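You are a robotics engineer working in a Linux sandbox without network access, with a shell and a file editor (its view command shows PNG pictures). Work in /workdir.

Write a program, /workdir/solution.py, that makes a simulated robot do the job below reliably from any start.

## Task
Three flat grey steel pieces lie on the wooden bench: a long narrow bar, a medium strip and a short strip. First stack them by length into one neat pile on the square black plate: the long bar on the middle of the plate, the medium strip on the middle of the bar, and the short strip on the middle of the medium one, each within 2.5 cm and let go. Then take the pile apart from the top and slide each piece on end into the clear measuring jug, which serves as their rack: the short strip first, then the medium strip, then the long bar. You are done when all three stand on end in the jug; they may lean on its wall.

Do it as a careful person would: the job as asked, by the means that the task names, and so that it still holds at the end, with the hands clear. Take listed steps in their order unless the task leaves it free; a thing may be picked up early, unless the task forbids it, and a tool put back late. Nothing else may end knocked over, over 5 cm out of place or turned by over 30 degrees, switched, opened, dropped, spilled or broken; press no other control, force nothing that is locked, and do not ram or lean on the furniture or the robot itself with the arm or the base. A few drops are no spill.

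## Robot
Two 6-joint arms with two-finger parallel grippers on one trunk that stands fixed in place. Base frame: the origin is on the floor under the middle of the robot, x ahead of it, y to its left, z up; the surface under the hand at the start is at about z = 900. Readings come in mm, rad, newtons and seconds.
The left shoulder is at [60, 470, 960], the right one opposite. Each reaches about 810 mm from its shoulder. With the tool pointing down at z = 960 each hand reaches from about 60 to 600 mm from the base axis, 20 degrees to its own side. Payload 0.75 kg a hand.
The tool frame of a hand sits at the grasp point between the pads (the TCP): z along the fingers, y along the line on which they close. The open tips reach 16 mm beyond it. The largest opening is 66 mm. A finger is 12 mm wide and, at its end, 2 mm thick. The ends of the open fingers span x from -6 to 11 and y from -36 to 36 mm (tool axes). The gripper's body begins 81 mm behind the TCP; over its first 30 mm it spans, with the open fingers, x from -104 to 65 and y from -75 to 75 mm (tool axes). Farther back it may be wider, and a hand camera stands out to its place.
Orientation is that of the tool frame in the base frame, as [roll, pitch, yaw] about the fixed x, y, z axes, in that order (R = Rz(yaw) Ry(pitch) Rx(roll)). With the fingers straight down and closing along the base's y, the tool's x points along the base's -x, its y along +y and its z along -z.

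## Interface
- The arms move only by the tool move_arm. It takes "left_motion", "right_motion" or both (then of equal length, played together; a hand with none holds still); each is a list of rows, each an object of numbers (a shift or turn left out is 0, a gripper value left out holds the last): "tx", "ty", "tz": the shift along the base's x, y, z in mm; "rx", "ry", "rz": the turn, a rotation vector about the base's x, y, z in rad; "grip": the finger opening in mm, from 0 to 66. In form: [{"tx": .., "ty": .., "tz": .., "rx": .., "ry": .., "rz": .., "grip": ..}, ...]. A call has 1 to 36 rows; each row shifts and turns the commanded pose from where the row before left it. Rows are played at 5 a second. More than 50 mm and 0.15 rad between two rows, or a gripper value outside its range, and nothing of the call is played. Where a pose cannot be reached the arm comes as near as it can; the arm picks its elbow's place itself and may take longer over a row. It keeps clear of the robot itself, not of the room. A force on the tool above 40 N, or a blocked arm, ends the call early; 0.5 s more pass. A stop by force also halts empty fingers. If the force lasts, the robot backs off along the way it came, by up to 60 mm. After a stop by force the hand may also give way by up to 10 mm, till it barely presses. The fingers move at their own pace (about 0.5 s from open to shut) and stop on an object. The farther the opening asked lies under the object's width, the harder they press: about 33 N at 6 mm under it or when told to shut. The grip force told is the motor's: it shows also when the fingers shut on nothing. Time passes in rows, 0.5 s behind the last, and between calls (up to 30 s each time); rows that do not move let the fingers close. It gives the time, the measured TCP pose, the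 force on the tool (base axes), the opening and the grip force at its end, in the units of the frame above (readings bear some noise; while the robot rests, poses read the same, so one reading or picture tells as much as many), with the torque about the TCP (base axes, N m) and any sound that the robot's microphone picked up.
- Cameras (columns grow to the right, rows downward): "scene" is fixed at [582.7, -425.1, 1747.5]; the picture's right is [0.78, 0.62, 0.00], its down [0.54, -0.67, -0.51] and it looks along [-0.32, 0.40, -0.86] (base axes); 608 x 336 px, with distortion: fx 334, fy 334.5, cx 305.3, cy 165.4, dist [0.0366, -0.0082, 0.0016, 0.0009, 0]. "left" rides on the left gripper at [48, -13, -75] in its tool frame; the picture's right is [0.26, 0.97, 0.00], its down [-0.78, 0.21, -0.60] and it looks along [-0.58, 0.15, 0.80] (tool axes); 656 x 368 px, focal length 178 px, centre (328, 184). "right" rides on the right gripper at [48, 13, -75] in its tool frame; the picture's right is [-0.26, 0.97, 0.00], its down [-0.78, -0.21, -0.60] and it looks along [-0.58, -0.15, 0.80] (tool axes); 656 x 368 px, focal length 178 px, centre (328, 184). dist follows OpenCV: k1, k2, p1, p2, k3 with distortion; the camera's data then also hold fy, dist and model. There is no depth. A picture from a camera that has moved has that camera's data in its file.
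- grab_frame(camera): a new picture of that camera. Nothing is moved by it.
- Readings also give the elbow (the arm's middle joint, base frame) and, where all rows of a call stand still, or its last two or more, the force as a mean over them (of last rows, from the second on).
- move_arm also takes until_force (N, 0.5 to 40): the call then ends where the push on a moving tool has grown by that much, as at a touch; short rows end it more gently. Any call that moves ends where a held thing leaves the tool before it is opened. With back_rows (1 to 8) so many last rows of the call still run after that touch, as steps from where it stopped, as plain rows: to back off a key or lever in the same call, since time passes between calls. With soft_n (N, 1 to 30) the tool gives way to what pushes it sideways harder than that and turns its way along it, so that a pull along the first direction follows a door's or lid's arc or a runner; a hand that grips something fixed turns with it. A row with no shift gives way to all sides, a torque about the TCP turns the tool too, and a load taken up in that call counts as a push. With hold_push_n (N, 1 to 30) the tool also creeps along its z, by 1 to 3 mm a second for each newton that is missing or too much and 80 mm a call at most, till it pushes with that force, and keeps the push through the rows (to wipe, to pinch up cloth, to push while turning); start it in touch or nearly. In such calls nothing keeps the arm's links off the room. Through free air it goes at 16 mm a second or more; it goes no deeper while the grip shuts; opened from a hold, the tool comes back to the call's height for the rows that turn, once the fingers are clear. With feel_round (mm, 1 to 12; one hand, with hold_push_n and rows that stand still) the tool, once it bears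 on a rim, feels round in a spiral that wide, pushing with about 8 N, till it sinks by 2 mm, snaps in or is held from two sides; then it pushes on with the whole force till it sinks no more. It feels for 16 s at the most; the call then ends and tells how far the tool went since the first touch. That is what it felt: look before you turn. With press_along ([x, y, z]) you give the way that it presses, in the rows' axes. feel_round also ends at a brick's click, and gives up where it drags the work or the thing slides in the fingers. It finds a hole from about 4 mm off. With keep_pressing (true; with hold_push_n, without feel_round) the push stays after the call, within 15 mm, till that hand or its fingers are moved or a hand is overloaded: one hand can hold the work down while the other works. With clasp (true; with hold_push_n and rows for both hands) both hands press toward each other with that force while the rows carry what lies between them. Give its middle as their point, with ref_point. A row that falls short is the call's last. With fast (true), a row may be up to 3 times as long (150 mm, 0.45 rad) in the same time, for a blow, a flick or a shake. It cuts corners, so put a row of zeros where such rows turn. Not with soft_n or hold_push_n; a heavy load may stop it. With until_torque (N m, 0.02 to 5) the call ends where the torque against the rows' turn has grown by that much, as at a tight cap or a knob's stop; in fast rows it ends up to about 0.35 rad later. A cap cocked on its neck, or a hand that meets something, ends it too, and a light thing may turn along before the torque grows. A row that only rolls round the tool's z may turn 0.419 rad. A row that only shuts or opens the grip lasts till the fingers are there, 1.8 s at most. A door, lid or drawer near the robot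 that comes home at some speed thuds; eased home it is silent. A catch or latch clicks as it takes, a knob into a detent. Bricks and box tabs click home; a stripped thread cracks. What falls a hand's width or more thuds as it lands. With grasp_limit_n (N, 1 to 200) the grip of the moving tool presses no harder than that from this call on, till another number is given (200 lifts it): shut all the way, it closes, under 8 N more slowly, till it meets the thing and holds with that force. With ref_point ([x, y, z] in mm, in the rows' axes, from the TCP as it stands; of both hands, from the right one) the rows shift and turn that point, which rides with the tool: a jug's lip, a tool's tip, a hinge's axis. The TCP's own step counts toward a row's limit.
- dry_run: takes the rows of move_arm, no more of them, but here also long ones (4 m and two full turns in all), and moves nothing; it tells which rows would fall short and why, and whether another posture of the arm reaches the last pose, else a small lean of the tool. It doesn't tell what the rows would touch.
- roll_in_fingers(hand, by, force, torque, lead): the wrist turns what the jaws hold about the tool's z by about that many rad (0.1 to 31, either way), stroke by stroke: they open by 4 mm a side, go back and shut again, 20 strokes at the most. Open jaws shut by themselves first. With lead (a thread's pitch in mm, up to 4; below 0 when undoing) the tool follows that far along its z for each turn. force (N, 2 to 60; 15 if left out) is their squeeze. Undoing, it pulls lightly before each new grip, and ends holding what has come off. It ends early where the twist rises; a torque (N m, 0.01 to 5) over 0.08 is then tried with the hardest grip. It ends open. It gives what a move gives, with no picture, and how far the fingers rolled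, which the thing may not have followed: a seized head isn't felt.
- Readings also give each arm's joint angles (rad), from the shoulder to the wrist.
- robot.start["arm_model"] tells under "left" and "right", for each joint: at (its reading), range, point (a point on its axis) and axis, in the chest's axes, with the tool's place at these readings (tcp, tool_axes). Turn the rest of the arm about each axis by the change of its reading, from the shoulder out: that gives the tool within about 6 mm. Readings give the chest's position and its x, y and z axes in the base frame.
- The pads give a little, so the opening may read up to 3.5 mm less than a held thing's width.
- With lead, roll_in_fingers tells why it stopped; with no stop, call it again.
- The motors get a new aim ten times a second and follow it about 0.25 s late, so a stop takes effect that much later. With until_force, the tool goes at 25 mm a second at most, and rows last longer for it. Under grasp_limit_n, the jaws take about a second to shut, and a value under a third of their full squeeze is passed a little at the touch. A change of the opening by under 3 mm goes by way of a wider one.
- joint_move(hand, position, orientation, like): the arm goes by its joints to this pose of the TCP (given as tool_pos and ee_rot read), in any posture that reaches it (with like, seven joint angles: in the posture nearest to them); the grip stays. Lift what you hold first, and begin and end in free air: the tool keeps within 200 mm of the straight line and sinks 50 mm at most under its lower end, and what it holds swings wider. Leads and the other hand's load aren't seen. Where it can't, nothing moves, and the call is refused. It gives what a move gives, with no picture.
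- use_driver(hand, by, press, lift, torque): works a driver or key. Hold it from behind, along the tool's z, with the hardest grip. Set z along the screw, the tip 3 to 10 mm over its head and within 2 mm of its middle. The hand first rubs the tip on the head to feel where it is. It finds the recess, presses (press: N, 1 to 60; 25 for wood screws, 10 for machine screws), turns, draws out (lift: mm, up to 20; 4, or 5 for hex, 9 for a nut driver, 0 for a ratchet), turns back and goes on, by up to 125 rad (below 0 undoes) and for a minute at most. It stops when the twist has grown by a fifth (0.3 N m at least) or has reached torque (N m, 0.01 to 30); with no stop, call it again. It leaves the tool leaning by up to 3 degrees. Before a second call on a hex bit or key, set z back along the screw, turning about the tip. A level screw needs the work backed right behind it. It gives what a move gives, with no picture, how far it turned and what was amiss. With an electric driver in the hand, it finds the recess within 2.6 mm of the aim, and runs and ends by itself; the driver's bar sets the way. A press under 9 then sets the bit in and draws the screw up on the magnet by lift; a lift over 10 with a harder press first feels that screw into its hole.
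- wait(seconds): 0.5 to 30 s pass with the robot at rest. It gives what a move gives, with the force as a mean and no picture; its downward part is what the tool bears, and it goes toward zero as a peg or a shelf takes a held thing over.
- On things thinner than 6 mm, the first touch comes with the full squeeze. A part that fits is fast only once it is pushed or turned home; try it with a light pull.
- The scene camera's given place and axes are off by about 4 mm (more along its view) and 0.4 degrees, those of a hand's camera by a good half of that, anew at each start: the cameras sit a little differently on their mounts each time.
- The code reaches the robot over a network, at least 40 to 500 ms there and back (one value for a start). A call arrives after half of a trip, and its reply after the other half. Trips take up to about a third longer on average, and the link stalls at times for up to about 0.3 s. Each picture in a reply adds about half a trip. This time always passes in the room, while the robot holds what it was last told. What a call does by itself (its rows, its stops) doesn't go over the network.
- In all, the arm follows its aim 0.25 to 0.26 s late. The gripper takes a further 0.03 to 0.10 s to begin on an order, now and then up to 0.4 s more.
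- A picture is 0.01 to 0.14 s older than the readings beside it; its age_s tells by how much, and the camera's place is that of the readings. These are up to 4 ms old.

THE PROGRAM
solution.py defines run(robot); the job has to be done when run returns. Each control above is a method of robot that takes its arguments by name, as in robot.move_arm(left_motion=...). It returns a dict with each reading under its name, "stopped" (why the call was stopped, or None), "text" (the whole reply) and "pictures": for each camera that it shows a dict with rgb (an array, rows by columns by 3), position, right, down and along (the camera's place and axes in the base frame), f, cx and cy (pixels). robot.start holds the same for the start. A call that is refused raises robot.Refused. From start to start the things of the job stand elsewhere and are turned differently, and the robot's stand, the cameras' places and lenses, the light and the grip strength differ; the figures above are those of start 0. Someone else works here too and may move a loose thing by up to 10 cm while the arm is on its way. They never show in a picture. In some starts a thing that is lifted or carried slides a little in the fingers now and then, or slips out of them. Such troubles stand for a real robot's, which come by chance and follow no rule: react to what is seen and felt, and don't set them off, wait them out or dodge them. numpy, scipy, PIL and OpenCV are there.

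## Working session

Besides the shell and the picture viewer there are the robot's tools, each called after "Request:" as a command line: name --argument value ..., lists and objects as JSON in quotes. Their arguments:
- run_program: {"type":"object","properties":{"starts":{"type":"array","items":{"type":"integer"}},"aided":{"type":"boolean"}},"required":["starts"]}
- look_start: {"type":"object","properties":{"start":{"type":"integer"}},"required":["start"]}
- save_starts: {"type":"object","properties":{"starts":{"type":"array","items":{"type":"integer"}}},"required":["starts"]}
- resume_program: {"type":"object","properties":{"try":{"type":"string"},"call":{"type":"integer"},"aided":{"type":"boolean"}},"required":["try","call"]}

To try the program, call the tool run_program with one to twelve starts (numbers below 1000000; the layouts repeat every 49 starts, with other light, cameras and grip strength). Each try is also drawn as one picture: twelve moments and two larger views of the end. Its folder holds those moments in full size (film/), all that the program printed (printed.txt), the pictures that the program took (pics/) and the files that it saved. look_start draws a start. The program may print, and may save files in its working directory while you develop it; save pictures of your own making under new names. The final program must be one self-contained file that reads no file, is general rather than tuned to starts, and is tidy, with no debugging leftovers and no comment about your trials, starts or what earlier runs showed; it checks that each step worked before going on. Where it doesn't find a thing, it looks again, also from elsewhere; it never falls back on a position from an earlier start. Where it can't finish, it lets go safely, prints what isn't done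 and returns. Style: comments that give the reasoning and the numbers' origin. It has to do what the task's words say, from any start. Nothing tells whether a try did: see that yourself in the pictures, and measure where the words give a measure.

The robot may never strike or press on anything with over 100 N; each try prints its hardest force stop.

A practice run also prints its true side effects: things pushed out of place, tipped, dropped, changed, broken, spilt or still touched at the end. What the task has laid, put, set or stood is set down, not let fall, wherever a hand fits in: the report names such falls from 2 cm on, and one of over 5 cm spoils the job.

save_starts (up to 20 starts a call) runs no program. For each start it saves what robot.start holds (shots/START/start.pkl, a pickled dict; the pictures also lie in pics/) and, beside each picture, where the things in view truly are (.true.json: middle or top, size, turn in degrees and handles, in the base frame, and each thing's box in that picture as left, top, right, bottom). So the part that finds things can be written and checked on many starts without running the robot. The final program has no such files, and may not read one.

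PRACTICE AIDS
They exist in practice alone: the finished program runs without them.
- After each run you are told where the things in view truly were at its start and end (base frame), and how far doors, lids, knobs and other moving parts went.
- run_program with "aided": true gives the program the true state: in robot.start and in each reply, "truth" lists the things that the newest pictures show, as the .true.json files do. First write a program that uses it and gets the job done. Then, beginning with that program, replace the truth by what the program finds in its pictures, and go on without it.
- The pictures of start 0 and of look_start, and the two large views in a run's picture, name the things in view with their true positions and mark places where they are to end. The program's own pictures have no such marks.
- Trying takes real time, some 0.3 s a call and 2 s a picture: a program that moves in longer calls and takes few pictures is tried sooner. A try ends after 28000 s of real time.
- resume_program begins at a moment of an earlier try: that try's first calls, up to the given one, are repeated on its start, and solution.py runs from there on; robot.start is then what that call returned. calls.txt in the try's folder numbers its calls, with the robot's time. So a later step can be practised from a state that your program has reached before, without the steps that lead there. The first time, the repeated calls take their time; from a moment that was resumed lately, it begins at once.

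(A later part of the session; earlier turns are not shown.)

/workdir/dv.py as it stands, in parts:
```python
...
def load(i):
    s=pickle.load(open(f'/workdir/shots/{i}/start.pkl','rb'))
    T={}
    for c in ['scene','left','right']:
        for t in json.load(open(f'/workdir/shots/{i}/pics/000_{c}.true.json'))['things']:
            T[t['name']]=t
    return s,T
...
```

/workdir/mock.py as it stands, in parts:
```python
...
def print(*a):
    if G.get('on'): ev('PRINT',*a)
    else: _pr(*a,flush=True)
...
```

```bash
cd /workdir; cat src/p3.py
```

```text
# ---------------------------------------------------------------------------------- planning

# Costs are counted so that LIMIT is what cannot be done, and a second handling costs RELAY.
LIMIT, RELAY = 100.0, 40.0
TILTS = np.arange(-20, 46, 5) * DEG
HOVER = 45.0  # how far back along the fingers the hand stops for a last look
# On a pile the fingertips stay this far above a piece below that they could pinch as well.
SPARE = 2.5
# How far from its end a piece is pinched to let it swivel. More is safer against slipping, but the
# fingers then go deeper into the jug, and the weight has less leverage.
INSET = {SHORT: 20.0, MEDIUM: 28.0, BAR: 55.0}
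HANG = 15 * DEG  # how far short of the vertical the pads' friction leaves a piece that hangs
# Where a piece's foot and the pinch on it go, from the jug's axis away from the hand. Down the middle
# the fingers have most room, and at this lean each piece settles against the far wall. The foot of
# the next one slides down its face, swivelling in the fingers, so that they come to lean like books.
# A hand that has to tilt far needs the pinch farther on, or its fingers would meet the near rim.
FOOT, PINCHES = -12.0, (8.0, 18.0, 28.0)
# The gripper's rail, the housing ahead of it, and the camera behind.
HAND_BODY = np.concatenate([block((-25, 25), (-75, 75), (-81, -115), (2, 7, 2)),
                            block((-104, -60), (-25, 25), (-81, -135), (2, 3, 2)),
                            block((42, 65), (-30, 30), (-68, -111), (2, 3, 2))])
CAMERA_EDGE = block((65, 65), (-30, 30), (-68, -68), (1, 3, 1))  # the body's lowest part under a tilt


def over(value, easy, limit):
    """A cost that is 0 up to `easy` and reaches LIMIT at `limit`."""
    return LIMIT * np.maximum((value - easy) / (limit - easy), 0) ** 2


def outside(*beyond):
    """The signed distance to a box, from how far a point lies beyond it in each direction."""
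    return np.sqrt(sum(np.maximum(b, 0) ** 2 for b in beyond)) + np.minimum(np.maximum.reduce(beyond), 0)


def finger_points(opening):
    """Points along the fingers' outer edges."""
    z = np.arange(16, -66, -9.0)
    x0, x1, _, y = (np.interp(-z, -FINGER[:, 0], FINGER[:, k]) for k in range(1, 5))
    return np.concatenate([np.stack([x, side * (opening / 2 + y), z], -1) for x in (x0, x1) for side in (-1, 1)])


def backed_off(T, distance):
    return shifted(T, -np.asarray(distance)[..., None] * T[..., :3, 2])


def pinch(place, height, flip, tilt, offset):
    """The pose that pinches a piece `offset` ahead of its middle with the fingertips at `height`."""
    yaw = place[..., 2] + flip
    T = hand_pose(place * [1, 1, 0] + heading(yaw) * np.asarray(offset)[..., None], yaw, tilt, Held.TIPS)
    return shifted(T, UP * (height - tip_height(T))[..., None])


class Planner:
    """Chooses grips, places and ways by what they cost in reach and in room around the jug."""

    def __init__(self, world, pictures):
        self.world = world
        self.lenses = {source: Picture(source, data) for source, data in pictures.items()}
        self.random = np.random.default_rng(0)
        self.bare = None  # where the bench is free, in squares of 10 mm

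    # -- single poses

    def jug_distance(self, points, hollow=False):
        """How far points are from the jug; with `hollow`, points that belong inside it or over it."""
        world = self.world
        if JUG not in world.lying:  # not found yet: keep above the height of its rim
            return outside(points[..., 2] - JUG_RIM, 200 - points[..., 0])
        x, y, z = np.moveaxis(points - world.frame(JUG)[:3, 3], -1, 0)
        radius = np.hypot(x, y)
        wall = radius - jug_radius(np.minimum(z, JUG_RIM))
        if hollow:  # fingers that come to rest on the rim just end the way down a little early
            distance = outside(-wall - WALL, z - JUG_RIM)
            return np.maximum(distance, distance / 2)
        distance = outside(wall, z - max(JUG_RIM, world.jug_content))
        aside = np.abs(wrap(BEARINGS[:, None] - BEARINGS[world.handle_bearings()])).min(1)
        index = np.round(np.arctan2(y, x) / BEARINGS[1]).astype(int)
        for half_turns, reach, low, high in ((0, HANDLE_REACH, 930, 1041), (1, SPOUT_REACH, 1025, JUG_RIM)):
            k = (index + half_turns * len(BEARINGS) // 2) % len(BEARINGS)
            out = radius * np.cos(aside)[k]
            distance = np.minimum(distance, outside(np.maximum(out - reach, RIM_RADIUS - out),
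                                                    radius * np.sin(aside)[k] - 12, np.maximum(z - high, low - z)))
        return distance

    def room(self, side, T, opening, held=None, hollow=False):
        """The least distance of the hand, its load and the arm from the jug."""
        arm = self.world.arms[side]
        points = finger_points(opening)
        if held:
            points = np.concatenate([points, carry(held.frame, body(held.name, (9, 2, 1)))])
        wrist, elbow = arm.wrist(T)[..., None, :], arm.elbow(arm.joints(T))[..., None, :]
        links = np.concatenate([wrist + np.linspace(0, 1, 9)[:, None] * (elbow - wrist),
                                wrist + np.array([[35.0], [70.0]]) * T[..., None, :3, 2],
                                elbow + np.array([[0.15], [0.3], [0.45]]) * (arm.shoulder - elbow)], -2)
        return np.minimum.reduce([self.jug_distance(carry(T, points), hollow).min(-1),
                                  self.jug_distance(carry(T, HAND_BODY)).min(-1),
                                  self.jug_distance(links).min(-1) - 38])  # the links' radius

    def strain(self, side, T):
        """The cost of coming near a joint's stop, a straight wrist or a straight elbow.

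        With the elbow bent by under 45 degrees, friction alone reads as nearly the 40 N that stop
        a move; and once it is straight, rows no longer bend it again.
        """
        arm = self.world.arms[side]
        _, rise, elbow, roll, bend, spin = np.moveaxis(self.world.joints(side, T), -1, 0) / DEG
        to_wrist = arm.wrist(T) - arm.shoulder
        return (over(rise, 18, 10.5) + over(elbow, 52, 20) + over(elbow, 28, 21) + over(elbow, 135, 155)
                + over(length(to_wrist), arm.upper + arm.fore - 5, arm.upper + arm.fore + 15)
                + over(length(to_wrist[..., :2]), 150, 80) + over(bend, 28, 12) + over(bend, 114, 125)
                + over(np.abs(roll), 110, 160) + over(np.abs(spin), 120, 168))

    def cost(self, side, T, opening, held=None, hollow=False, room=28.0):
        cost = np.array(self.strain(side, T))
        near = cost < 4 * LIMIT  # the rest is out of the question anyway
        cost[near] += over(self.room(side, T[near], opening, held, hollow), room, -5 if hollow else 2)
        lowest = carry(T[near], CAMERA_EDGE)
        cost[near] += over((lowest[..., 2] - self.world.ground(lowest)).min(-1), 5, -5)
        if held:  # the pads hold 0.09 N m or more, which is the bar's weight 18 mm off them
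            cost += over(length((T[..., :3, :3] @ (held.frame[:3, 3] - Held.TIPS))[..., :2]), 14, 40)
        return cost

    def hovering(self, side, T, opening, held=None):
        """The cost of poses that the hand comes to along its fingers."""
        return np.maximum(self.cost(side, T, opening, held), self.cost(side, backed_off(T, HOVER), opening, held))

    # -- grips and places

    def tip_level(self, name):
        """The height that the fingertips go down to beside a piece."""
        under = self.world.lying[name][0]
        return under if under < BENCH + 0.5 else under + SPARE

    def finger_room(self, name, T):
        """How much free space lies beside a piece where the fingers come down, on either side."""
        along, side, gap = grid([-14, 0, 12], [1, -1], np.arange(1, 25))
        yaw = yaw_and_tilt(T)[0]
        points = carry(pose(turn(2, yaw), carry(T, Held.TIPS[None])[..., 0, :]),
                       np.stack([along, side * (SIZE[name][1] / 2 + gap), 0 * gap], -1))
        free = self.world.ground(points, [name]) < self.tip_level(name) + 0.5
        return np.cumprod(free.reshape(yaw.shape + (3, 2, 24)).all(-3), -1).sum(-1)

    def flush(self, name, T):
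        """Whether fingers that reach below a piece could also pinch another one under it."""
        edges = block((-8, 8), (-SIZE[name][1] / 2, SIZE[name][1] / 2), (0, 0))
        edges = carry(pose(turn(2, yaw_and_tilt(T)[0]), carry(T, Held.TIPS[None])[0]), edges)
        return (self.world.ground(edges, [name, PLATE], margin=5) > BENCH).any()

    def grips(self, side, name, places, height, offset):
        """The poses and costs of pinching a piece at `places`: by place, by side and by tilt."""
        T = pinch(np.asarray(places)[..., None, None, :], height, np.array([[0], [np.pi]]), TILTS, offset)
        cost = self.hovering(side, T, min(SIZE[name][1] + 16, OPEN))
        if offset:  # it is to be stood up from there
            share, tilt = grid([0.9, 0.3, -0.4], np.array([10, 35, 60]) * DEG)
            tops = self.arc(T[..., :1, :, :], SIZE[name][0] - INSET[name], share, tilt, np.ones(1))[..., 0, :, :]
            cost = np.maximum(cost, (self.cost(side, tops, SIZE[name][1]) + 8 * (0.9 - share)).min(-1, keepdims=True))
        # Nearly upright fingers hold best, and the camera sees most.
        return T, cost + ((TILTS - 10 * DEG) / (8 * DEG)) ** 2

    def picks(self, side, name, offset):
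        """Like grips, for a piece as it lies among its neighbours."""
        T, cost = self.grips(side, name, self.world.place(name), self.tip_level(name), offset)
        return T, cost + over(self.finger_room(name, T).min(-1), 17, 5)

    def end_offset(self, name):
        return INSET[name] - SIZE[name][0] / 2

    def crowding(self, name, places, but=()):
        """The cost of laying a piece at `places` for how near it comes to other things."""
        points = carry(pose(turn(2, places[..., 2]), places * [1, 1, 0] + UP * (BENCH + 35)), body(name, (12, 3, 1)))
        cost = over(self.jug_distance(points).min(-1), 25, 3)
        for other in self.world.flat_things([name, *but]):
            cost = cost + over(self.world.gap(other, points).min(-1), 26, 5)
        return cost

    def pile_height(self, name):
        """The height of a piece's underside in the finished pile."""
        return BENCH + SIZE[PLATE][2] + sum(SIZE[n][2] for n in PIECES[:PIECES.index(name)])

    def map_bench(self, picture):
        """Note where the bench is free but for the job's flat things, by a scene picture."""
        points = np.stack(np.meshgrid(np.arange(80) * 10, np.arange(-60, 61) * 10, BENCH, indexing="ij"), -1)[:, :, 0]
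        pixels = picture.pixels(self.world.camera(picture), points)
        wood = (picture.grey(sample(picture.rgb, pixels)) < 0.5) & (sample(picture.blind(None, [], 0), pixels) < 0.2)
        self.bare = wood | (self.world.ground(points, margin=14) > BENCH)

    def bare_share(self, points):
        """The share of the points (..., k, 3) that lie on free bench."""
        x, y = np.round(points[..., 0] / 10).astype(int), np.round(points[..., 1] / 10).astype(int) + 60
        return self.bare[np.clip(x, 0, 79), np.clip(y, 0, 120)].mean(-1)

    def footprint(self, name, places, grown):
        return carry(pose(turn(2, places[..., 2]), places * [1, 1, 0]), body(name, (9, 3, 1), grown))

    def free_spots(self, name, near):
        """Places on bare wood, amid the things, where a piece can lie; the nearest first."""
        spots = np.stack(grid(np.arange(320, 621, 30), np.arange(-400, 441, 30), np.arange(0, 180, 30) * DEG), -1)
        spots = spots[(self.crowding(name, spots) < 1) & (self.bare_share(self.footprint(name, spots, 12.0)) > 0.93)]
        if not len(spots):
            raise Stuck(f"there is no room to lay the {name} down")
        return spots[np.argsort(length(spots[:, :2] - near[:2]))[:700]]

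    def laying(self, side, held, spots):
        """How a piece in the hand is laid on the spots, either way round.

        Returns the poses that hold it flat there, those that stand it on its foot first, and the costs.
        """
        spots = spots[:, None] + np.array([[0], [np.pi]]) * UP
        if not held.hangs:
            flat = pinch(spots, BENCH, 0.0, held.swing + np.pi / 2, -held.ahead)
            return flat, None, self.hovering(side, flat, OPEN, held)
        flat = pinch(spots[..., None, :], BENCH, 0.0, TILTS, -held.ahead)
        cost = self.hovering(side, flat, OPEN) + np.abs(TILTS - 15 * DEG) * 10
        flat = np.take_along_axis(flat, cost.argmin(-1)[..., None, None, None], -3)[..., 0, :, :]
        feet = spots * [1, 1, 0] + heading(spots[..., 2]) * SIZE[held.name][0] / 2 + UP * (BENCH + 2)
        upright = hand_pose(feet, spots[..., 2], held.swing + HANG, held.foot)
        return flat, upright, cost.min(-1) + self.cost(side, shifted(upright, 30 * UP), SIZE[held.name][1], held)

    def drags(self, name):
        """Ways to drag a piece: the points pressed on, their shifts, and the places reached."""
        place = self.world.place(name)
        # Pressed off its middle, a piece goes straight only along its length.
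        kinds = [(0, eighth) for eighth in range(8)] + [(end, eighth) for end in (-0.3, 0.3) for eighth in (0, 4)]
        offset, eighth, distance = np.array([(*kind, distance) for kind in kinds for distance in (40, 80, 120)]).T
        shifts = heading(place[2] + eighth * np.pi / 4) * distance[:, None]
        return place * [1, 1, 0] + heading(place[2]) * SIZE[name][0] * offset[:, None], shifts, place + shifts

    def dragging(self, side, name):
        """The first poses and the costs of the drags, with shut fingers: by drag, by yaw and by tilt."""
        world, place = self.world, self.world.place(name)
        points, shifts, ends = self.drags(name)
        yaws = world.arms[side].bearing(place) + np.arange(-3, 4)[:, None] * 30 * DEG
        tops = np.array([world.height_at(name, point) for point in points])
        T = pinch(points[:, None, None], tops[:, None, None], yaws, TILTS[1::3], 0.0)
        cost = np.maximum.reduce([self.hovering(side, shifted(T, part * shifts[:, None, None]), 0.0)
                                  for part in (0, 0.5, 1)]) + ((TILTS[1::3] - 10 * DEG) / (10 * DEG)) ** 2
        # On its way the piece must not come nearer to anything that it does not pass over.
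        under = [other for other in world.flat_things([name]) if name in world.lying_on(other)]
        crowding = self.crowding(name, place + np.linspace(0, 1, 6)[:, None, None] * shifts, under)
        free = (crowding.max(0) < max(crowding[0, 0] + 10, 50)) & (self.bare_share(self.footprint(name, ends, 0.0)) > 0.8)
        beside = [other for other in under if other != PLATE]
        left_on = sum(np.mean(world.gap(other, self.footprint(name, ends, 12.0)) < 0, -1) for other in beside)
        return T, cost + np.where(free, crowding[-1] + 2 * LIMIT * left_on + length(shifts) / 10, np.inf)[:, None, None]

    def relay(self, name, onward):
        """The best first move of a piece toward a place from which it can go on at the cost `onward`.

        It is carried by its middle, or hanging by its end, or dragged. Returns the cost in all, the arm,
        the kind of move, its detail, and the free spots with the cost of going on from each.
        """
        place, end = self.world.place(name), self.end_offset(name)
        spots = self.free_spots(name, place)
        count, places = len(spots), np.concatenate([spots, self.drags(name)[2]])
        swings = np.array([10, 30]) * DEG
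        middles, ends, hanging = {}, {}, {}
        for side in self.world.arms:
            middles[side] = self.grips(side, name, places, BENCH, 0.0)[1].min(-2)
            ends[side] = self.grips(side, name, places, BENCH, end)[1].min((-2, -1))
            hanging[side] = np.array([self.laying(side, Held(name, s, -end, 0.0), spots)[2].min(-1) for s in swings])
        # A place may also serve as the start of further moves. A piece held by its middle keeps the
        # hand's tilt; one held by its end does not, but standing it up is as much trouble again.
        ahead = onward(places) + np.zeros(len(places))
        for side in 2 * list(self.world.arms):
            by_tilt = (middles[side] + ahead[:, None])[:count].min(0)
            ahead = np.minimum.reduce([ahead, RELAY + (middles[side] + by_tilt).min(-1),
                                       2 * RELAY + ends[side] + (hanging[side] + ahead[:count]).min()])
        ahead, dragged = ahead[:count] + np.abs(wrap(spots[:, 2] - place[2], np.pi)) * 2, ahead[count:]
        choices, far = [], length((spots - place)[:, :2]) / 40
        for side in self.world.arms:
            by_tilt = (middles[side][:count] + (ahead + far)[:, None]).min(0)
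            by_swing = (hanging[side] + ahead + far).min(-1)
            by_drag = self.dragging(side, name)[1].min((-2, -1)) + dragged
            choices += [((self.picks(side, name, 0.0)[1] + by_tilt).min(), side, "middle", by_tilt),
                        (self.picks(side, name, end)[1].min() + RELAY + by_swing.min(), side, "end", swings[by_swing.argmin()]),
                        (by_drag.min() + RELAY, side, "drag", by_drag.argmin())]
        return *min(choices, key=lambda choice: choice[0]), spots, ahead

    def piling(self, side, name, place):
        """The cost of putting a piece on the pile, by the tilt of the hand."""
        return self.grips(side, name, place, self.pile_height(name), 0.0)[1].min(-2)

    def pile_yaw(self):
        """The pile's direction that makes building it and taking it apart cheapest."""
        world = self.world
        places = np.stack(grid(*world.place(PLATE)[:2, None], np.arange(0, 180, 6) * DEG), -1)
        total = self.crowding(BAR, places, [PLATE])
        racking = {side: self.rack_yaw(side)[0] for side in world.arms}
        for name in PIECES:
            height = self.pile_height(name)
            pick = {side: self.picks(side, name, 0.0)[1].min(-2) for side in world.arms}
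            put = {side: self.piling(side, name, places) for side in world.arms}
            any_put = np.minimum.reduce([cost.min(-1) for cost in put.values()])
            relayed = RELAY + min(min(cost.min() for cost in pick.values()), LIMIT) + any_put
            total += np.minimum.reduce([(pick[side] + put[side]).min(-1) for side in world.arms] + [relayed])
            for side in world.arms:
                end = self.grips(side, name, places, height + SPARE, self.end_offset(name))[1].min((-2, -1))
                racking[side] = racking[side] + np.minimum(end, RELAY + any_put)
        return places[np.argmin(total + np.minimum.reduce(list(racking.values()))), 2]

    # -- standing a piece up and into the jug

    @staticmethod
    def arc(grip, reach, share, tilt, part=np.arange(1, 13) / 12):
        """Poses that raise a pinched end until the piece hangs, while the hand tilts to `tilt`.

        With `share` 1 the hand swings about the far end, `reach` away; with less, that end
        slides along. The last sixth of the way lifts it off.
        """
        yaw, first = yaw_and_tilt(grip[..., None, :, :])
        angle = np.minimum(part * 1.2, 1) * 65 * DEG
        height = reach * np.sin(angle) + np.maximum(part * 6 - 5, 0) * (reach * (1 - np.sin(65 * DEG)) + 22)
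        ahead = np.asarray(share)[..., None] * reach * (1 - np.cos(angle))
        points = carry(grip, Held.TIPS[None]) + heading(yaw) * ahead[..., None] + UP * height[:, None]
        return hand_pose(points, yaw, first + (np.asarray(tilt)[..., None] - first) * part, Held.TIPS)

    def lift(self, side, name, grip, swing):
        """The best arc from a grip, which comes as near to the swing wanted as there is room for."""
        tilts = np.r_[np.linspace(yaw_and_tilt(grip)[1], swing + HANG, 4), np.array([10, 35, 60]) * DEG]
        share, tilt = grid([0.9, 0.6, 0.3, 0, -0.4], tilts)
        arcs = self.arc(grip, SIZE[name][0] - INSET[name], share, tilt)
        cost = (self.cost(side, arcs, SIZE[name][1]).mean(-1) + 8 * (0.9 - share)
                + np.maximum(6 * (swing + HANG - tilt), 60 * (tilt - swing - HANG)))
        return arcs[np.argmin(cost)]

    def retilt(self, side, T, held, tilt):
        """A pose near T, as high or higher, in which the hand can take on this tilt with its load."""
        *shift, turned = grid([-220, -130, -60, 0, 60], [-120, -60, 0, 60, 120], [0, 40, 90], np.arange(-3, 4) * 20 * DEG)
        tips, shift = carry(T, Held.TIPS[None]), np.stack(shift, -1)
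        poses = hand_pose(tips + shift @ turn(2, self.world.arms[side].bearing(tips[0])).T,
                          yaw_and_tilt(T)[0] + turned, tilt, Held.TIPS)
        cost = self.cost(side, poses, SIZE[held.name][1], held, room=40) + self.astray(poses, held)
        return poses[np.argmin(cost + length(shift) / 10 + np.abs(turned) * 10)]

    def in_jug(self, held, yaw, height, entry_lean, pinched, foot=FOOT):
        """Poses that have a hanging piece's foot at these heights on its way into the jug."""
        lean = (pinched - foot) / (SIZE[held.name][0] - INSET[held.name])
        part = np.clip((np.asarray(height) - JUG_FLOOR) / (JUG_RIM + 25 - JUG_FLOOR), 0, 1)
        points = self.world.frame(JUG)[:3, 3] + heading(yaw) * foot + UP * np.asarray(height)[..., None]
        return hand_pose(points, yaw, held.swing - lean - (entry_lean - lean) * part, held.foot)

    def slide_in(self, side, held, yaw):
        """The cost of sliding a hanging piece into the jug, the lean at which it enters, and where its pinch goes.

        Far from the shoulder the hand cannot get high enough over the jug, so the foot goes first.
        """
        entries, pinches = grid(np.arange(0, -41, -10) * DEG, PINCHES)
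        T = self.in_jug(held, np.asarray(yaw)[..., None, None], np.linspace(JUG_FLOOR, JUG_RIM + 30, 5),
                        entries[:, None], pinches[:, None])
        cost = self.cost(side, T, SIZE[held.name][1] + 6, held, hollow=True, room=12).max(-1)
        cost += (pinches - PINCHES[0]) / 4 - entries * 25
        return cost.min(-1), entries[np.argmin(cost, -1)], pinches[np.argmin(cost, -1)]

    def best_swing(self, side, name, yaw):
        """The swing at which a piece goes into the jug best, and the cost of that."""
        swings = np.arange(20, 70, 7) * DEG
        cost = np.array([self.slide_in(side, Held(name, s, -self.end_offset(name), 0.0), yaw)[0] + s * 20 for s in swings])
        return cost.min(0), swings[np.argmin(cost, 0)]

    def rack_yaw(self, side):
        """The cost of racking all three with this arm, and the hand's heading for it."""
        yaws = self.world.arms[side].bearing(self.world.place(JUG)) + np.arange(-4, 5) * 12 * DEG
        cost = sum(self.best_swing(side, name, yaws)[0] for name in PIECES) + np.abs(np.arange(-4, 5))
        return cost.min(), yaws[np.argmin(cost)]

    # -- viewpoints and ways

    def floor_room(self, T, held):
        """How high the fingertips and their load are over the flat things."""
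        points = FINGERTIP[2:4] if not held else np.concatenate([FINGERTIP[2:4], carry(held.frame, body(held.name, (3, 2, 1)))])
        points = carry(T, points)
        return (points[..., 2] - self.world.ground(points, margin=45)).min(-1)

    @staticmethod
    def astray(T, held):
        """The cost of leaving the bench's middle, for the robot's mast or for the clutter at the back."""
        if not held:
            return over(length(T[..., :2, 3]), 240, 130)
        points = carry(T @ held.frame, body(held.name, (3, 1, 1)))
        return over(points[..., 1, 0], 320, 120) + over(points[..., 0].max(-1), 660, 860)

    def home(self, side):
        """A pose out of the other arm's way, in which this arm hides little from the scene camera."""
        world, scene = self.world, self.lenses["scene"]
        points = np.array([[x, 560 if side == "left" else -560, 1180] for x in (300, 230, 380, 460)], float)
        poses = hand_pose(points, world.arms[side].bearing(points), (points[:, 0] - 210) / 8 * DEG)
        pixels = scene.pixels(scene.told, WORKTOP)
        return min(poses, key=lambda T: sample(scene.blind(scene.told, world.arm_shapes(side, T), 4), pixels).sum())

    def lookouts(self, name):
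        """Arms and poses from which the hands' cameras search a thing's whereabouts, the most telling first."""
        world = self.world
        x0, x1, y0, y1 = world.whereabouts(name)
        places = [x0, y0, 0] + self.random.beta([2, 2, 1], [2, 2, 1], (400, 3)) * [x1 - x0, y1 - y0, np.pi]
        places = places[self.jug_distance(places * [1, 1, 0] + UP * (BENCH + 20)) > 0] if JUG in world.lying else places
        points = self.footprint(PLATE if name == JUG else name, places, 6.0)[:, ::2] + UP * BENCH
        heights = [1130, 1210] if name == JUG else [1050, 1130, 1210]  # over a jug whose place is in doubt
        x, y, z, turned, tilt = grid(np.arange(200, 601, 80), np.arange(-540, 541, 90), heights,
                                     np.array([-35, 0, 35]) * DEG, np.array([-10, 10, 30]) * DEG)
        views, shown = [], []
        for side, arm in world.arms.items():
            lens, tips = self.lenses[side], np.stack([x, y, z], -1)
            blind = lens.blind(arm.mount, lens.foreground(), 8)
            poses = hand_pose(tips, arm.bearing(tips) + turned, tilt)
            for T in poses[self.cost(side, poses, OPEN, room=60) + self.astray(poses, None) < 10]:
                camera = T @ arm.mount
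                rays = camera[:3, 3] - points
                # Near and steep enough for some 3 mm a pixel, and not behind the jug's water.
                clear = ((rays ** 2).sum(-1) < 620 * rays[..., 2]) & (sample(blind, lens.pixels(camera, points)) < 0.2)
                if name != JUG:
                    clear &= length((points + rays * 50 / rays[..., 2:] - world.place(JUG))[..., :2]) > RIM_RADIUS
                views.append((side, T))
                shown.append(clear.all(-1))
        shown = np.array(shown)
        while shown.size and shown.sum(1).max() > 4:
            best = np.argmax(shown.sum(1))
            shown = shown[:, ~shown[best]]
            yield views[best]

    def viewpoint(self, side, point, held, opening, avoid=()):
        """A pose from which the hand's camera sees `point`, unlike the views in `avoid`."""
        arm = self.world.arms[side]
        # The fingers hide the picture's lower half, and a load its middle.
        distance, aside, turned, tilt = grid([230, 280, 340, 420], np.array([-35, 35] if held else [-30, 0, 30]) * DEG,
                                             np.arange(-2, 3) * 22 * DEG, np.arange(-10, 51, 10) * DEG)
        sight = np.stack([-0.17 * np.cos(aside), np.sin(aside), np.cos(aside)], -1)
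        T = hand_pose(point, arm.bearing(point) + turned, tilt, arm.mount[:3, 3] + sight * distance[:, None])
        cost = (self.cost(side, T, opening, held, room=60) + over(self.floor_room(T, held), 50, 15) + self.astray(T, held)
                + distance / 40 + np.abs(aside) * 4 + np.abs(turned) * 4 + (tilt / (20 * DEG)) ** 2)
        for other in avoid:
            cost += 40 * np.exp(-(length(T[:, :3, 3] - other[:3, 3]) / 150) ** 2)
        best = np.argmin(cost)
        return T[best] if cost[best] < LIMIT else None

    def route(self, side, start, goal, held, opening):
        """A smooth way from one pose to another, as closely spaced poses.

        It is a Bezier curve in radius, bearing and height about the shoulder, and in the hand's
        yaw and tilt. Its three inner points are found by trying ever smaller random changes.
        """
        arm = self.world.arms[side]

        def polar(T):
            yaw, tilt = yaw_and_tilt(T)
            bearing = arm.bearing(T[:3, 3])
            return np.array([length((T[:3, 3] - arm.shoulder)[:2]), bearing, T[2, 3], wrap(yaw - bearing), tilt])

        ends = np.array([polar(start), polar(goal)])

        def curve(inner, count):
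            t = np.linspace(0, 1, count)[:, None]
            weights = np.array([1, 4, 6, 4, 1]) * t ** np.arange(5) * (1 - t) ** np.arange(4, -1, -1)
            radius, bearing, z, spin, tilt = np.moveaxis(weights[:, 1:4] @ inner + weights[:, ::4] @ ends, -1, 0)
            points = arm.shoulder * [1, 1, 0] + heading(bearing) * radius[..., None] + UP * z[..., None]
            return hand_pose(points, bearing + spin, tilt)

        def trouble(T):
            return (self.cost(side, T, opening, held, room=60) + over(self.floor_room(T, held), 32, 2)
                    + self.astray(T, held))

        def price(inner):
            T = curve(inner, 24)
            steps, cost = strides(T), trouble(T)
            along = 1 + np.minimum(cost[..., 1:] + cost[..., :-1], 5000) / 12
            if held:  # and low, in case it slips
                along = along + np.maximum(T[..., 1:, 2, 3] - max(ends[:, 2]), 0) / 200
            return (steps * along).sum(-1) + cost.max(-1)

        straight = ends[0] + np.array([[0.25], [0.5], [0.75]]) * (ends[1] - ends[0])
        best = straight
        if trouble(curve(straight, 24)).max() > 3 and apart(start, goal) > 30:
            size = np.array([90, 0.12, 90, 0.25, 0.25])
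            higher, nearer, tilted = grid([0, 60, 150, 250, 380], [0, -100, -220, 120], [0, 0.35])
            tried = straight + np.stack([nearer, 0 * higher, higher, 0 * higher, tilted], -1)[:, None]
            for scale in (1, 0.8, 0.6, 0.45, 0.3, 0.2, 0.12):
                elite = tried[np.argsort(price(tried))[:4]]
                tried = np.concatenate([elite, np.repeat(elite, 20, 0) + scale * size * self.random.normal(size=(80, 3, 5))
                                        * (self.random.random((80, 3, 5)) < 0.5)])
            best = tried[np.argmin(price(tried))]
        way = curve(best, 401)
        cost = trouble(way[::5])
        if cost.max() > 1.3 * max(cost[0], cost[-1], LIMIT):
            raise Stuck(f"the {side} arm has no free way")
        return way
```

```bash
cd /workdir; cat t20.py; cat t22.py; cat runs/024_start17/log.txt | tail -40; python t20.py 024_start17 right 1 20 -r
```

```text
import sys,pickle
exec(open('src/p1.py').read());np.set_printoptions(precision=1,suppress=True,linewidth=220)
L=pickle.load(open('runs/'+sys.argv[1]+'/log.pkl','rb'));A={h:Arm(h,L['start']) for h in('left','right')};h=sys.argv[2];arm=A[h];a,b=int(sys.argv[3]),int(sys.argv[4]);q0=arm.joints(arm.reading(L["start"]))
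for i,(k,kw,r) in enumerate(L['calls']):
    if h+'_tool_pos' not in r: continue
    T=arm.reading(r);q=arm.joints(T)
    if a<=i+1<=b:
        rows=kw.get(h+'_motion',[]);print(i+1,k[:4],len(rows),'pos',T[:3,3],'q',q/DEG,'dq',(q-q0)*1000,'F',r[h+'_contact_force'],(r['stopped'] or '')[:18],(r['stopped'] or '')[85:330] if '-t' in sys.argv else '')
        if '-r' in sys.argv:
            U=arm.tool(q0)
            for x in rows:
                V=nudged(U,np.array([x.get(c,0) for c in('tx','ty','tz','rx','ry','rz')]));print('        ',(V-U)[:3,3],(arm.joints(V)-arm.joints(U))[:3]*1000);U=V
    q0=q
import sys,pickle,glob,re
exec(open('src/p1.py').read());np.set_printoptions(precision=1,suppress=True,linewidth=220)
def tau(arm,r,h):
    q=arm.joints(arm.reading(r));T=arm.tool(q);W=np.r_[np.array(r[h+'_contact_force'])/1000,r[h+'_wrist_torque']]
    return q,np.array([twist_between(T,arm.tool(q+1e-5*e))@W/1e-5 for e in np.eye(6)])
if __name__=='__main__':
  d=sys.argv[1];h=sys.argv[2];L=pickle.load(open('runs/'+d+'/log.pkl','rb'));arm=Arm(h,L['start']);q0=arm.joints(arm.reading(L['start']))
  for i,(k,kw,r) in enumerate(L['calls']):
    if h+'_tool_pos' not in r: continue
    q,t=tau(arm,r,h)
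    if int(sys.argv[3])<=i+1<=int(sys.argv[4]) and (h+'_motion' in kw):
        U=arm.tool(q0)
        for x in kw[h+'_motion']: U=nudged(U,np.array([x.get(c,0) for c in('tx','ty','tz','rx','ry','rz')]))
        print(i+1,'el %.0f z %.0f'%(q[2]/DEG,r[h+'_tool_pos'][2]),'cmd',np.round((arm.joints(U)-q0)[1:3]*1000),'dq',np.round((q-q0)[1:3]*1000),'tau',t[[1,2,4]],'F',r[h+'_contact_force'],'held' if r[h+'_finger_force']>5 else '','STOP' if r['stopped'] else '')
    q0=q
[  3   660] STOPPED stopped in row 3 (right hand): the force on the tool passed its limit at 40 N (the reading
[  5   664] STOPPED stopped in row 5 (right hand): the force on the tool passed its limit at 40 N (the reading
[  7   668] STOPPED stopped in row 6 (right hand): the force on the tool passed its limit at 40 N (the reading
[  9   671] STOPPED stopped in row 5 (right hand): the force on the tool passed its limit at 40 N (the reading
[ 11   675] STOPPED stopped in row 7 (right hand): the force on the tool passed its limit at 40 N (the reading
[ 13   678] STOPPED stopped in row 7 (right hand): the force on the tool passed its limit at 40 N (the reading
1 move 3 pos [610.2 -96.3 923.2] q [34.2 34.3 43.3 -0.3 45.5 -4.9] dq [  0.7  -2.  -23.7  -7.4  59.6   6.5] F [3.2, 0.7, -15.7]  
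         [-0.6 -0.4 17.8] [ 0.  26.7 -3.9]
         [-0.6 -0.4 17.8] [ 0.  24.5 -8.2]
         [-0.6 -0.4 17.8] [  0.   22.1 -12.5]
2 move 1 pos [613.8 -92.7 931.3] q [34.2 34.4 42.4  0.3 44.8 -5.1] dq [ -0.7   0.6 -15.3   9.9 -11.4  -3.3] F [8.6, 4.3, -14.9]  
         [ 3.2  3.9 15.9] [-0.7 19.3  0.6]
3 move 8 pos [613.8 -92.2 931.1] q [34.2 34.4 42.6  0.3 44.5 -4.9] dq [ 0.7  0.5  2.8 -0.6 -5.2  2.7] F [2.6, 2.0, -0.7] stopped in row 3 ( 
         [-3.  -2.1 -1.8] [-0.  10.4 21.9]
         [-3.  -2.1 -1.8] [-0.  10.1 21.3]
         [-2.7 -1.9  2.4] [-0.1 16.4 21.7]
         [-2.7 -1.9  2.4] [-0.1 16.1 21. ]
         [-3.3 -2.3  3. ] [-0.1 19.4 24.9]
         [-3.3 -2.3  3. ] [-0.1 19.  24.1]
         [-5.3 -3.7  4.9] [-0.1 30.2 37.3]
         [-3.3 -2.3  3. ] [-0.1 18.2 21.9]
4 wait 0 pos [613.6 -92.1 930.4] q [34.3 34.4 42.7  0.3 44.4 -4.9] dq [ 0.4  0.   2.4 -0.3 -2.4  0.5] F [0.0, 0.9, -0.5]  
5 move 9 pos [607.2 -97.  922.1] q [34.2 34.9 44.5  0.2 45.1 -5. ] dq [-0.5  8.9 30.9 -0.8 12.  -1.9] F [-6.0, -3.8, 0.3] stopped in row 5 ( 
         [-2.5 -1.6  9.4] [-0.4 24.8 16.9]
         [-2.5 -1.6  9.4] [-0.4 24.1 15.2]
         [-2.5 -1.6  9.4] [-0.4 23.3 13.6]
         [-2.1 -1.5  3. ] [-0.1 15.9 20.3]
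         [-2.1 -1.5  3. ] [-0.1 15.7 19.7]
         [-3.3 -2.3  3. ] [-0.1 18.8 23.3]
         [-3.3 -2.3  3. ] [-0.1 18.5 22.4]
         [-5.3 -3.7  4.9] [-0.2 29.4 34.8]
         [-3.3 -2.3  3. ] [-0.1 17.7 20.5]
6 wait 0 pos [607.3 -96.9 922. ] q [34.2 34.9 44.5  0.3 45.  -5. ] dq [-0.3 -0.2  0.3  1.5 -1.3  0.4] F [4.3, 3.0, 2.6]  
7 move 9 pos [605.5 -98.9 922.1] q [34.2 35.5 45.6  0.2 44.6 -5.2] dq [-0.6 11.  19.3 -1.9 -6.7 -4.1] F [-26.1, -17.3, -6.2] stopped in row 6 ( 
         [ 0.7  0.5 14.9] [-0.1 23.7  3.4]
         [ 0.7  0.5 14.9] [-0.1 22.1  0.6]
         [ 0.7  0.5 14.9] [-0.1 20.5 -2.1]
         [-3.9 -2.6 -1. ] [-0.1 15.4 27.5]
         [-3.9 -2.6 -1. ] [-0.1 14.9 26.6]
         [-3.3 -2.2  3. ] [-0.1 18.8 23.2]
         [-3.3 -2.2  3. ] [-0.1 18.5 22.4]
         [-5.4 -3.6  4.9] [-0.2 29.4 34.7]
         [-3.3 -2.2  3. ] [-0.1 17.7 20.4]
8 wait 0 pos [605.6 -98.6 922.2] q [34.2 35.5 45.5  0.1 44.7 -5. ] dq [ 0.8 -1.1 -2.3 -2.3  1.2  3.9] F [-19.6, -13.0, -3.6]  
9 move 7 pos [601.7 -99.9 922.5] q [34.3 36.3 46.8  0.4 44.5 -5. ] dq [ 0.5 14.4 23.2  5.7 -3.3 -0.7] F [-21.0, -13.4, -3.5] stopped in row 5 ( 
         [ 3.9  3.9 27.9] [ -0.7  29.3 -18.7]
         [-4.  -2.8  7.4] [-0.1 29.2 29.8]
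         [-4.  -2.8  7.4] [-0.1 28.4 27.8]
         [-3.3 -2.3  3. ] [-0.1 18.8 23.2]
         [-3.3 -2.3  3. ] [-0.1 18.5 22.4]
         [-5.3 -3.7  4.9] [-0.2 29.4 34.7]
         [-3.3 -2.3  3. ] [-0.1 17.7 20.4]
10 wait 0 pos [602.  -99.7 922.5] q [34.3 36.3 46.8  0.4 44.3 -5. ] dq [-0.2 -0.4  0.   1.  -2.3 -0. ] F [-18.8, -12.1, -3.3]  
11 move 9 pos [603.4 -99.6 922.5] q [34.2 35.8 45.9  0.4 45.  -5.4] dq [ -0.8  -7.7 -15.5  -1.3  11.4  -5.7] F [-16.4, -12.3, -3.3] stopped in row 7 ( 
         [3.5 1.8 6.1] [ -0.5  -3.8 -22.1]
         [3.5 1.8 6.1] [ -0.5  -4.4 -23.1]
         [-2.3 -1.6 10.1] [-0.  28.  22.3]
         [-2.3 -1.6 10.1] [-0.  27.1 20.3]
         [-2.3 -1.6 10.1] [-0.  26.3 18.4]
         [-3.3 -2.2  3. ] [-0.1 18.8 23.2]
         [-3.3 -2.2  3. ] [-0.1 18.5 22.4]
         [-5.4 -3.6  4.9] [-0.2 29.4 34.7]
         [-3.3 -2.2  3. ] [-0.1 17.7 20.4]
12 wait 0 pos [603.5 -99.4 922.5] q [34.2 35.8 46.   0.5 44.8 -5.3] dq [-0.2  0.3  1.2  1.6 -2.8  0.5] F [-12.7, -8.0, -1.6]  
13 move 9 pos [ 603.1 -100.9  922.4] q [34.2 36.2 46.7  0.2 44.3 -4.8] dq [-0.5  6.4 12.9 -5.1 -8.5  9.1] F [-16.5, -12.1, -3.9] stopped in row 7 ( 
         [3.2 2.1 6.5] [  0.2  -0.1 -15. ]
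         [3.2 2.1 6.5] [  0.2  -0.7 -15.8]
         [-2.6 -1.9  9.8] [-0.2 27.9 22.2]
         [-2.6 -1.9  9.8] [-0.2 27.1 20.2]
         [-2.6 -1.9  9.8] [-0.2 26.2 18.3]
         [-3.3 -2.2  3. ] [-0.1 18.8 23.2]
         [-3.3 -2.2  3. ] [-0.1 18.5 22.4]
         [-5.4 -3.6  4.9] [-0.1 29.4 34.7]
         [-3.3 -2.2  3. ] [-0.1 17.7 20.4]
14 wait 0 pos [ 603.3 -100.8  922.3] q [34.2 36.1 46.6  0.1 44.4 -4.8] dq [ 0.3 -1.  -1.4 -1.4  0.2 -0.4] F [-16.1, -11.0, -3.1]  
```

```bash
cd /workdir; export OMP_NUM_THREADS=1; python t22.py 024_start17 right 1 20; python t20.py 024_start17 right 3 3 -t; python - <<'E'
import pickle
L=pickle.load(open('runs/024_start17/log.pkl','rb'))
print(L['calls'][2][2]['stopped']); print(L['calls'][2][2].get('text'))
E
cat t21.py; ls runs
```

```text
1 el 43 z 923 cmd [ 73. -25.] dq [ -2. -24.] tau [-10.    5.5   1. ] F [3.2, 0.7, -15.7] held 
2 el 42 z 931 cmd [19.  1.] dq [  1. -15.] tau [-10.2   4.8   0.8] F [8.6, 4.3, -14.9] held 
3 el 43 z 931 cmd [140. 194.] dq [0. 3.] tau [-0.6 -0.2 -0.2] F [2.6, 2.0, -0.7] held STOP
5 el 44 z 922 cmd [188. 187.] dq [ 9. 31.] tau [-0.5  1.8  1.5] F [-6.0, -3.8, 0.3] held STOP
7 el 46 z 922 cmd [181. 157.] dq [11. 19.] tau [-4.9  8.9  5.4] F [-26.1, -17.3, -6.2] held STOP
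9 el 47 z 922 cmd [171. 140.] dq [14. 23.] tau [-3.5  7.1  4.7] F [-21.0, -13.4, -3.5] held STOP
11 el 46 z 922 cmd [158. 116.] dq [ -8. -15.] tau [-2.9  5.8  3.7] F [-16.4, -12.3, -3.3] held STOP
13 el 47 z 922 cmd [165. 131.] dq [ 6. 13.] tau [-2.9  5.6  3.4] F [-16.5, -12.1, -3.9] held STOP
3 move 8 pos [613.8 -92.2 931.1] q [34.2 34.4 42.6  0.3 44.5 -4.9] dq [ 0.7  0.5  2.8 -0.6 -5.2  2.7] F [2.6, 2.0, -0.7] stopped in row 3 ( adings are from after the stop); the commanded pose is now the measured one
stopped in row 3 (right hand): the force on the tool passed its limit at 40 N (the readings are from after the stop); the commanded pose is now the measured one
clock: 660.5
left_tool_pos: [307.0, 559.3, 1180.5]
left_ee_rot: [-3.13, 0.33, 3.126]
left_contact_force: [-1.0, -0.1, -1.6]
left_wrist_torque: [0.11, -0.25, 0.08]
left_gripper_width: 65.6
left_finger_force: 0.0
left_joint angles: [-0.471, -0.438, 0.0, 1.625, 0.164, 1.667, -0.449]
left_elbow: [-6.1, 435.9, 1256.6]
right_tool_pos: [613.8, -92.2, 931.1]
right_ee_rot: [-3.082, 0.649, -2.44]
right_contact_force: [2.6, 2.0, -0.7]
right_wrist_torque: [-0.23, 0.09, 0.06]
right_gripper_width: 29.5
right_finger_force: 21.2
right_joint angles: [0.599, 0.775, 0.0, 0.939, 0.005, 0.777, -0.087]
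right_elbow: [269.2, -327.3, 1135.9]
right joints allow a turn about the tool's z of: [3.142, -2.967]
chest position: [-0.0, -0.1, 959.9]
chest axes: [[1.0, 0.0, -0.0001], [0.0, 1.0, 0.0], [0.0001, 0.0, 1.0]]
stops so far: 5, the hardest at 40 N
stopped in row 3 (right hand): the force on the tool passed its limit at 40 N (the readings are from after the stop); the commanded pose is now the measured one
import sys,pickle,glob,re
exec(open('src/p1.py').read());np.set_printoptions(precision=0,suppress=True,linewidth=220)
rec=[]
for d in sorted(glob.glob('runs/*/log.pkl')):
    if int(d[5:8])<10: continue
    L=pickle.load(open(d,'rb'))
    if not isinstance(L,dict) or 'calls' not in L: continue
    A={h:Arm(h,L['start']) for h in('left','right')};q0={h:a.joints(a.reading(L['start'])) for h,a in A.items()};ns=0;fr={'left':[],'right':[]}
    for i,(k,kw,r) in enumerate(L['calls']):
        if 'left_tool_pos' not in r: continue
        q={h:a.joints(a.reading(r)) for h,a in A.items()};h='left' if 'left_motion' in kw else 'right' if 'right_motion' in kw else None
        if h:
            arm=A[h];rows=kw[h+'_motion'];U=arm.tool(q0[h]);dq=[];Q=[]
            for x in rows:
                V=nudged(U,np.array([x.get(c,0) for c in('tx','ty','tz','rx','ry','rz')]));dq.append((arm.joints(V)-arm.joints(U))[:3]*1000);Q.append(arm.joints(V));U=V
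            F=np.array(r[h+'_contact_force']);Fr=F@heading(q[h][0]);held=r[h+'_finger_force']>5
            if r['stopped'] and 'force' in r['stopped']:
                m=re.search(r'row (\d+)',r['stopped']);n=int(m.group(1)) if m else len(rows);ns+=1
                if ns<7: print(d[5:-8],i+1,h[0],'held' if held else '    ','row',n,'/',len(rows),'el0 %.0f'%(q0[h][2]/DEG),'el1 %.0f'%(q[h][2]/DEG),'dq',dq[max(n-2,0)][1:],dq[n-1][1:],'z %.0f'%r[h+'_tool_pos'][2])
            elif len(rows)>1 and dq[-1][1]>5 and dq[-1][2]>5 and q[h][2]<62*DEG: fr[h].append((round(q[h][2]/DEG),round(Fr),int(held)))
        q0=q
    print('  ',d[5:-8],'stops',ns,{h[0]:'%.1f'%np.median([f*np.sin(e*DEG/2)/np.sin(25*DEG) for e,f,_ in v]) for h,v in fr.items() if v},'min',sorted(sum(fr.values(),[]))[:4])
004_start0
005_start8
006_start8
007_start8
008_start0
008_start13
008_start27
008_start4
009_start13
010_start13
011_start0
011_start13
012_start0
013_start0
013_start13
013_start17
013_start5
017_start0
017_start17
017_start32
017_start6
018_start1
018_start17
018_start41
018_start6
019_start0
019_start41
020_start17
020_start36
020_start38
020_start41
021_start17
022_start17
023_start17
024_start17
```

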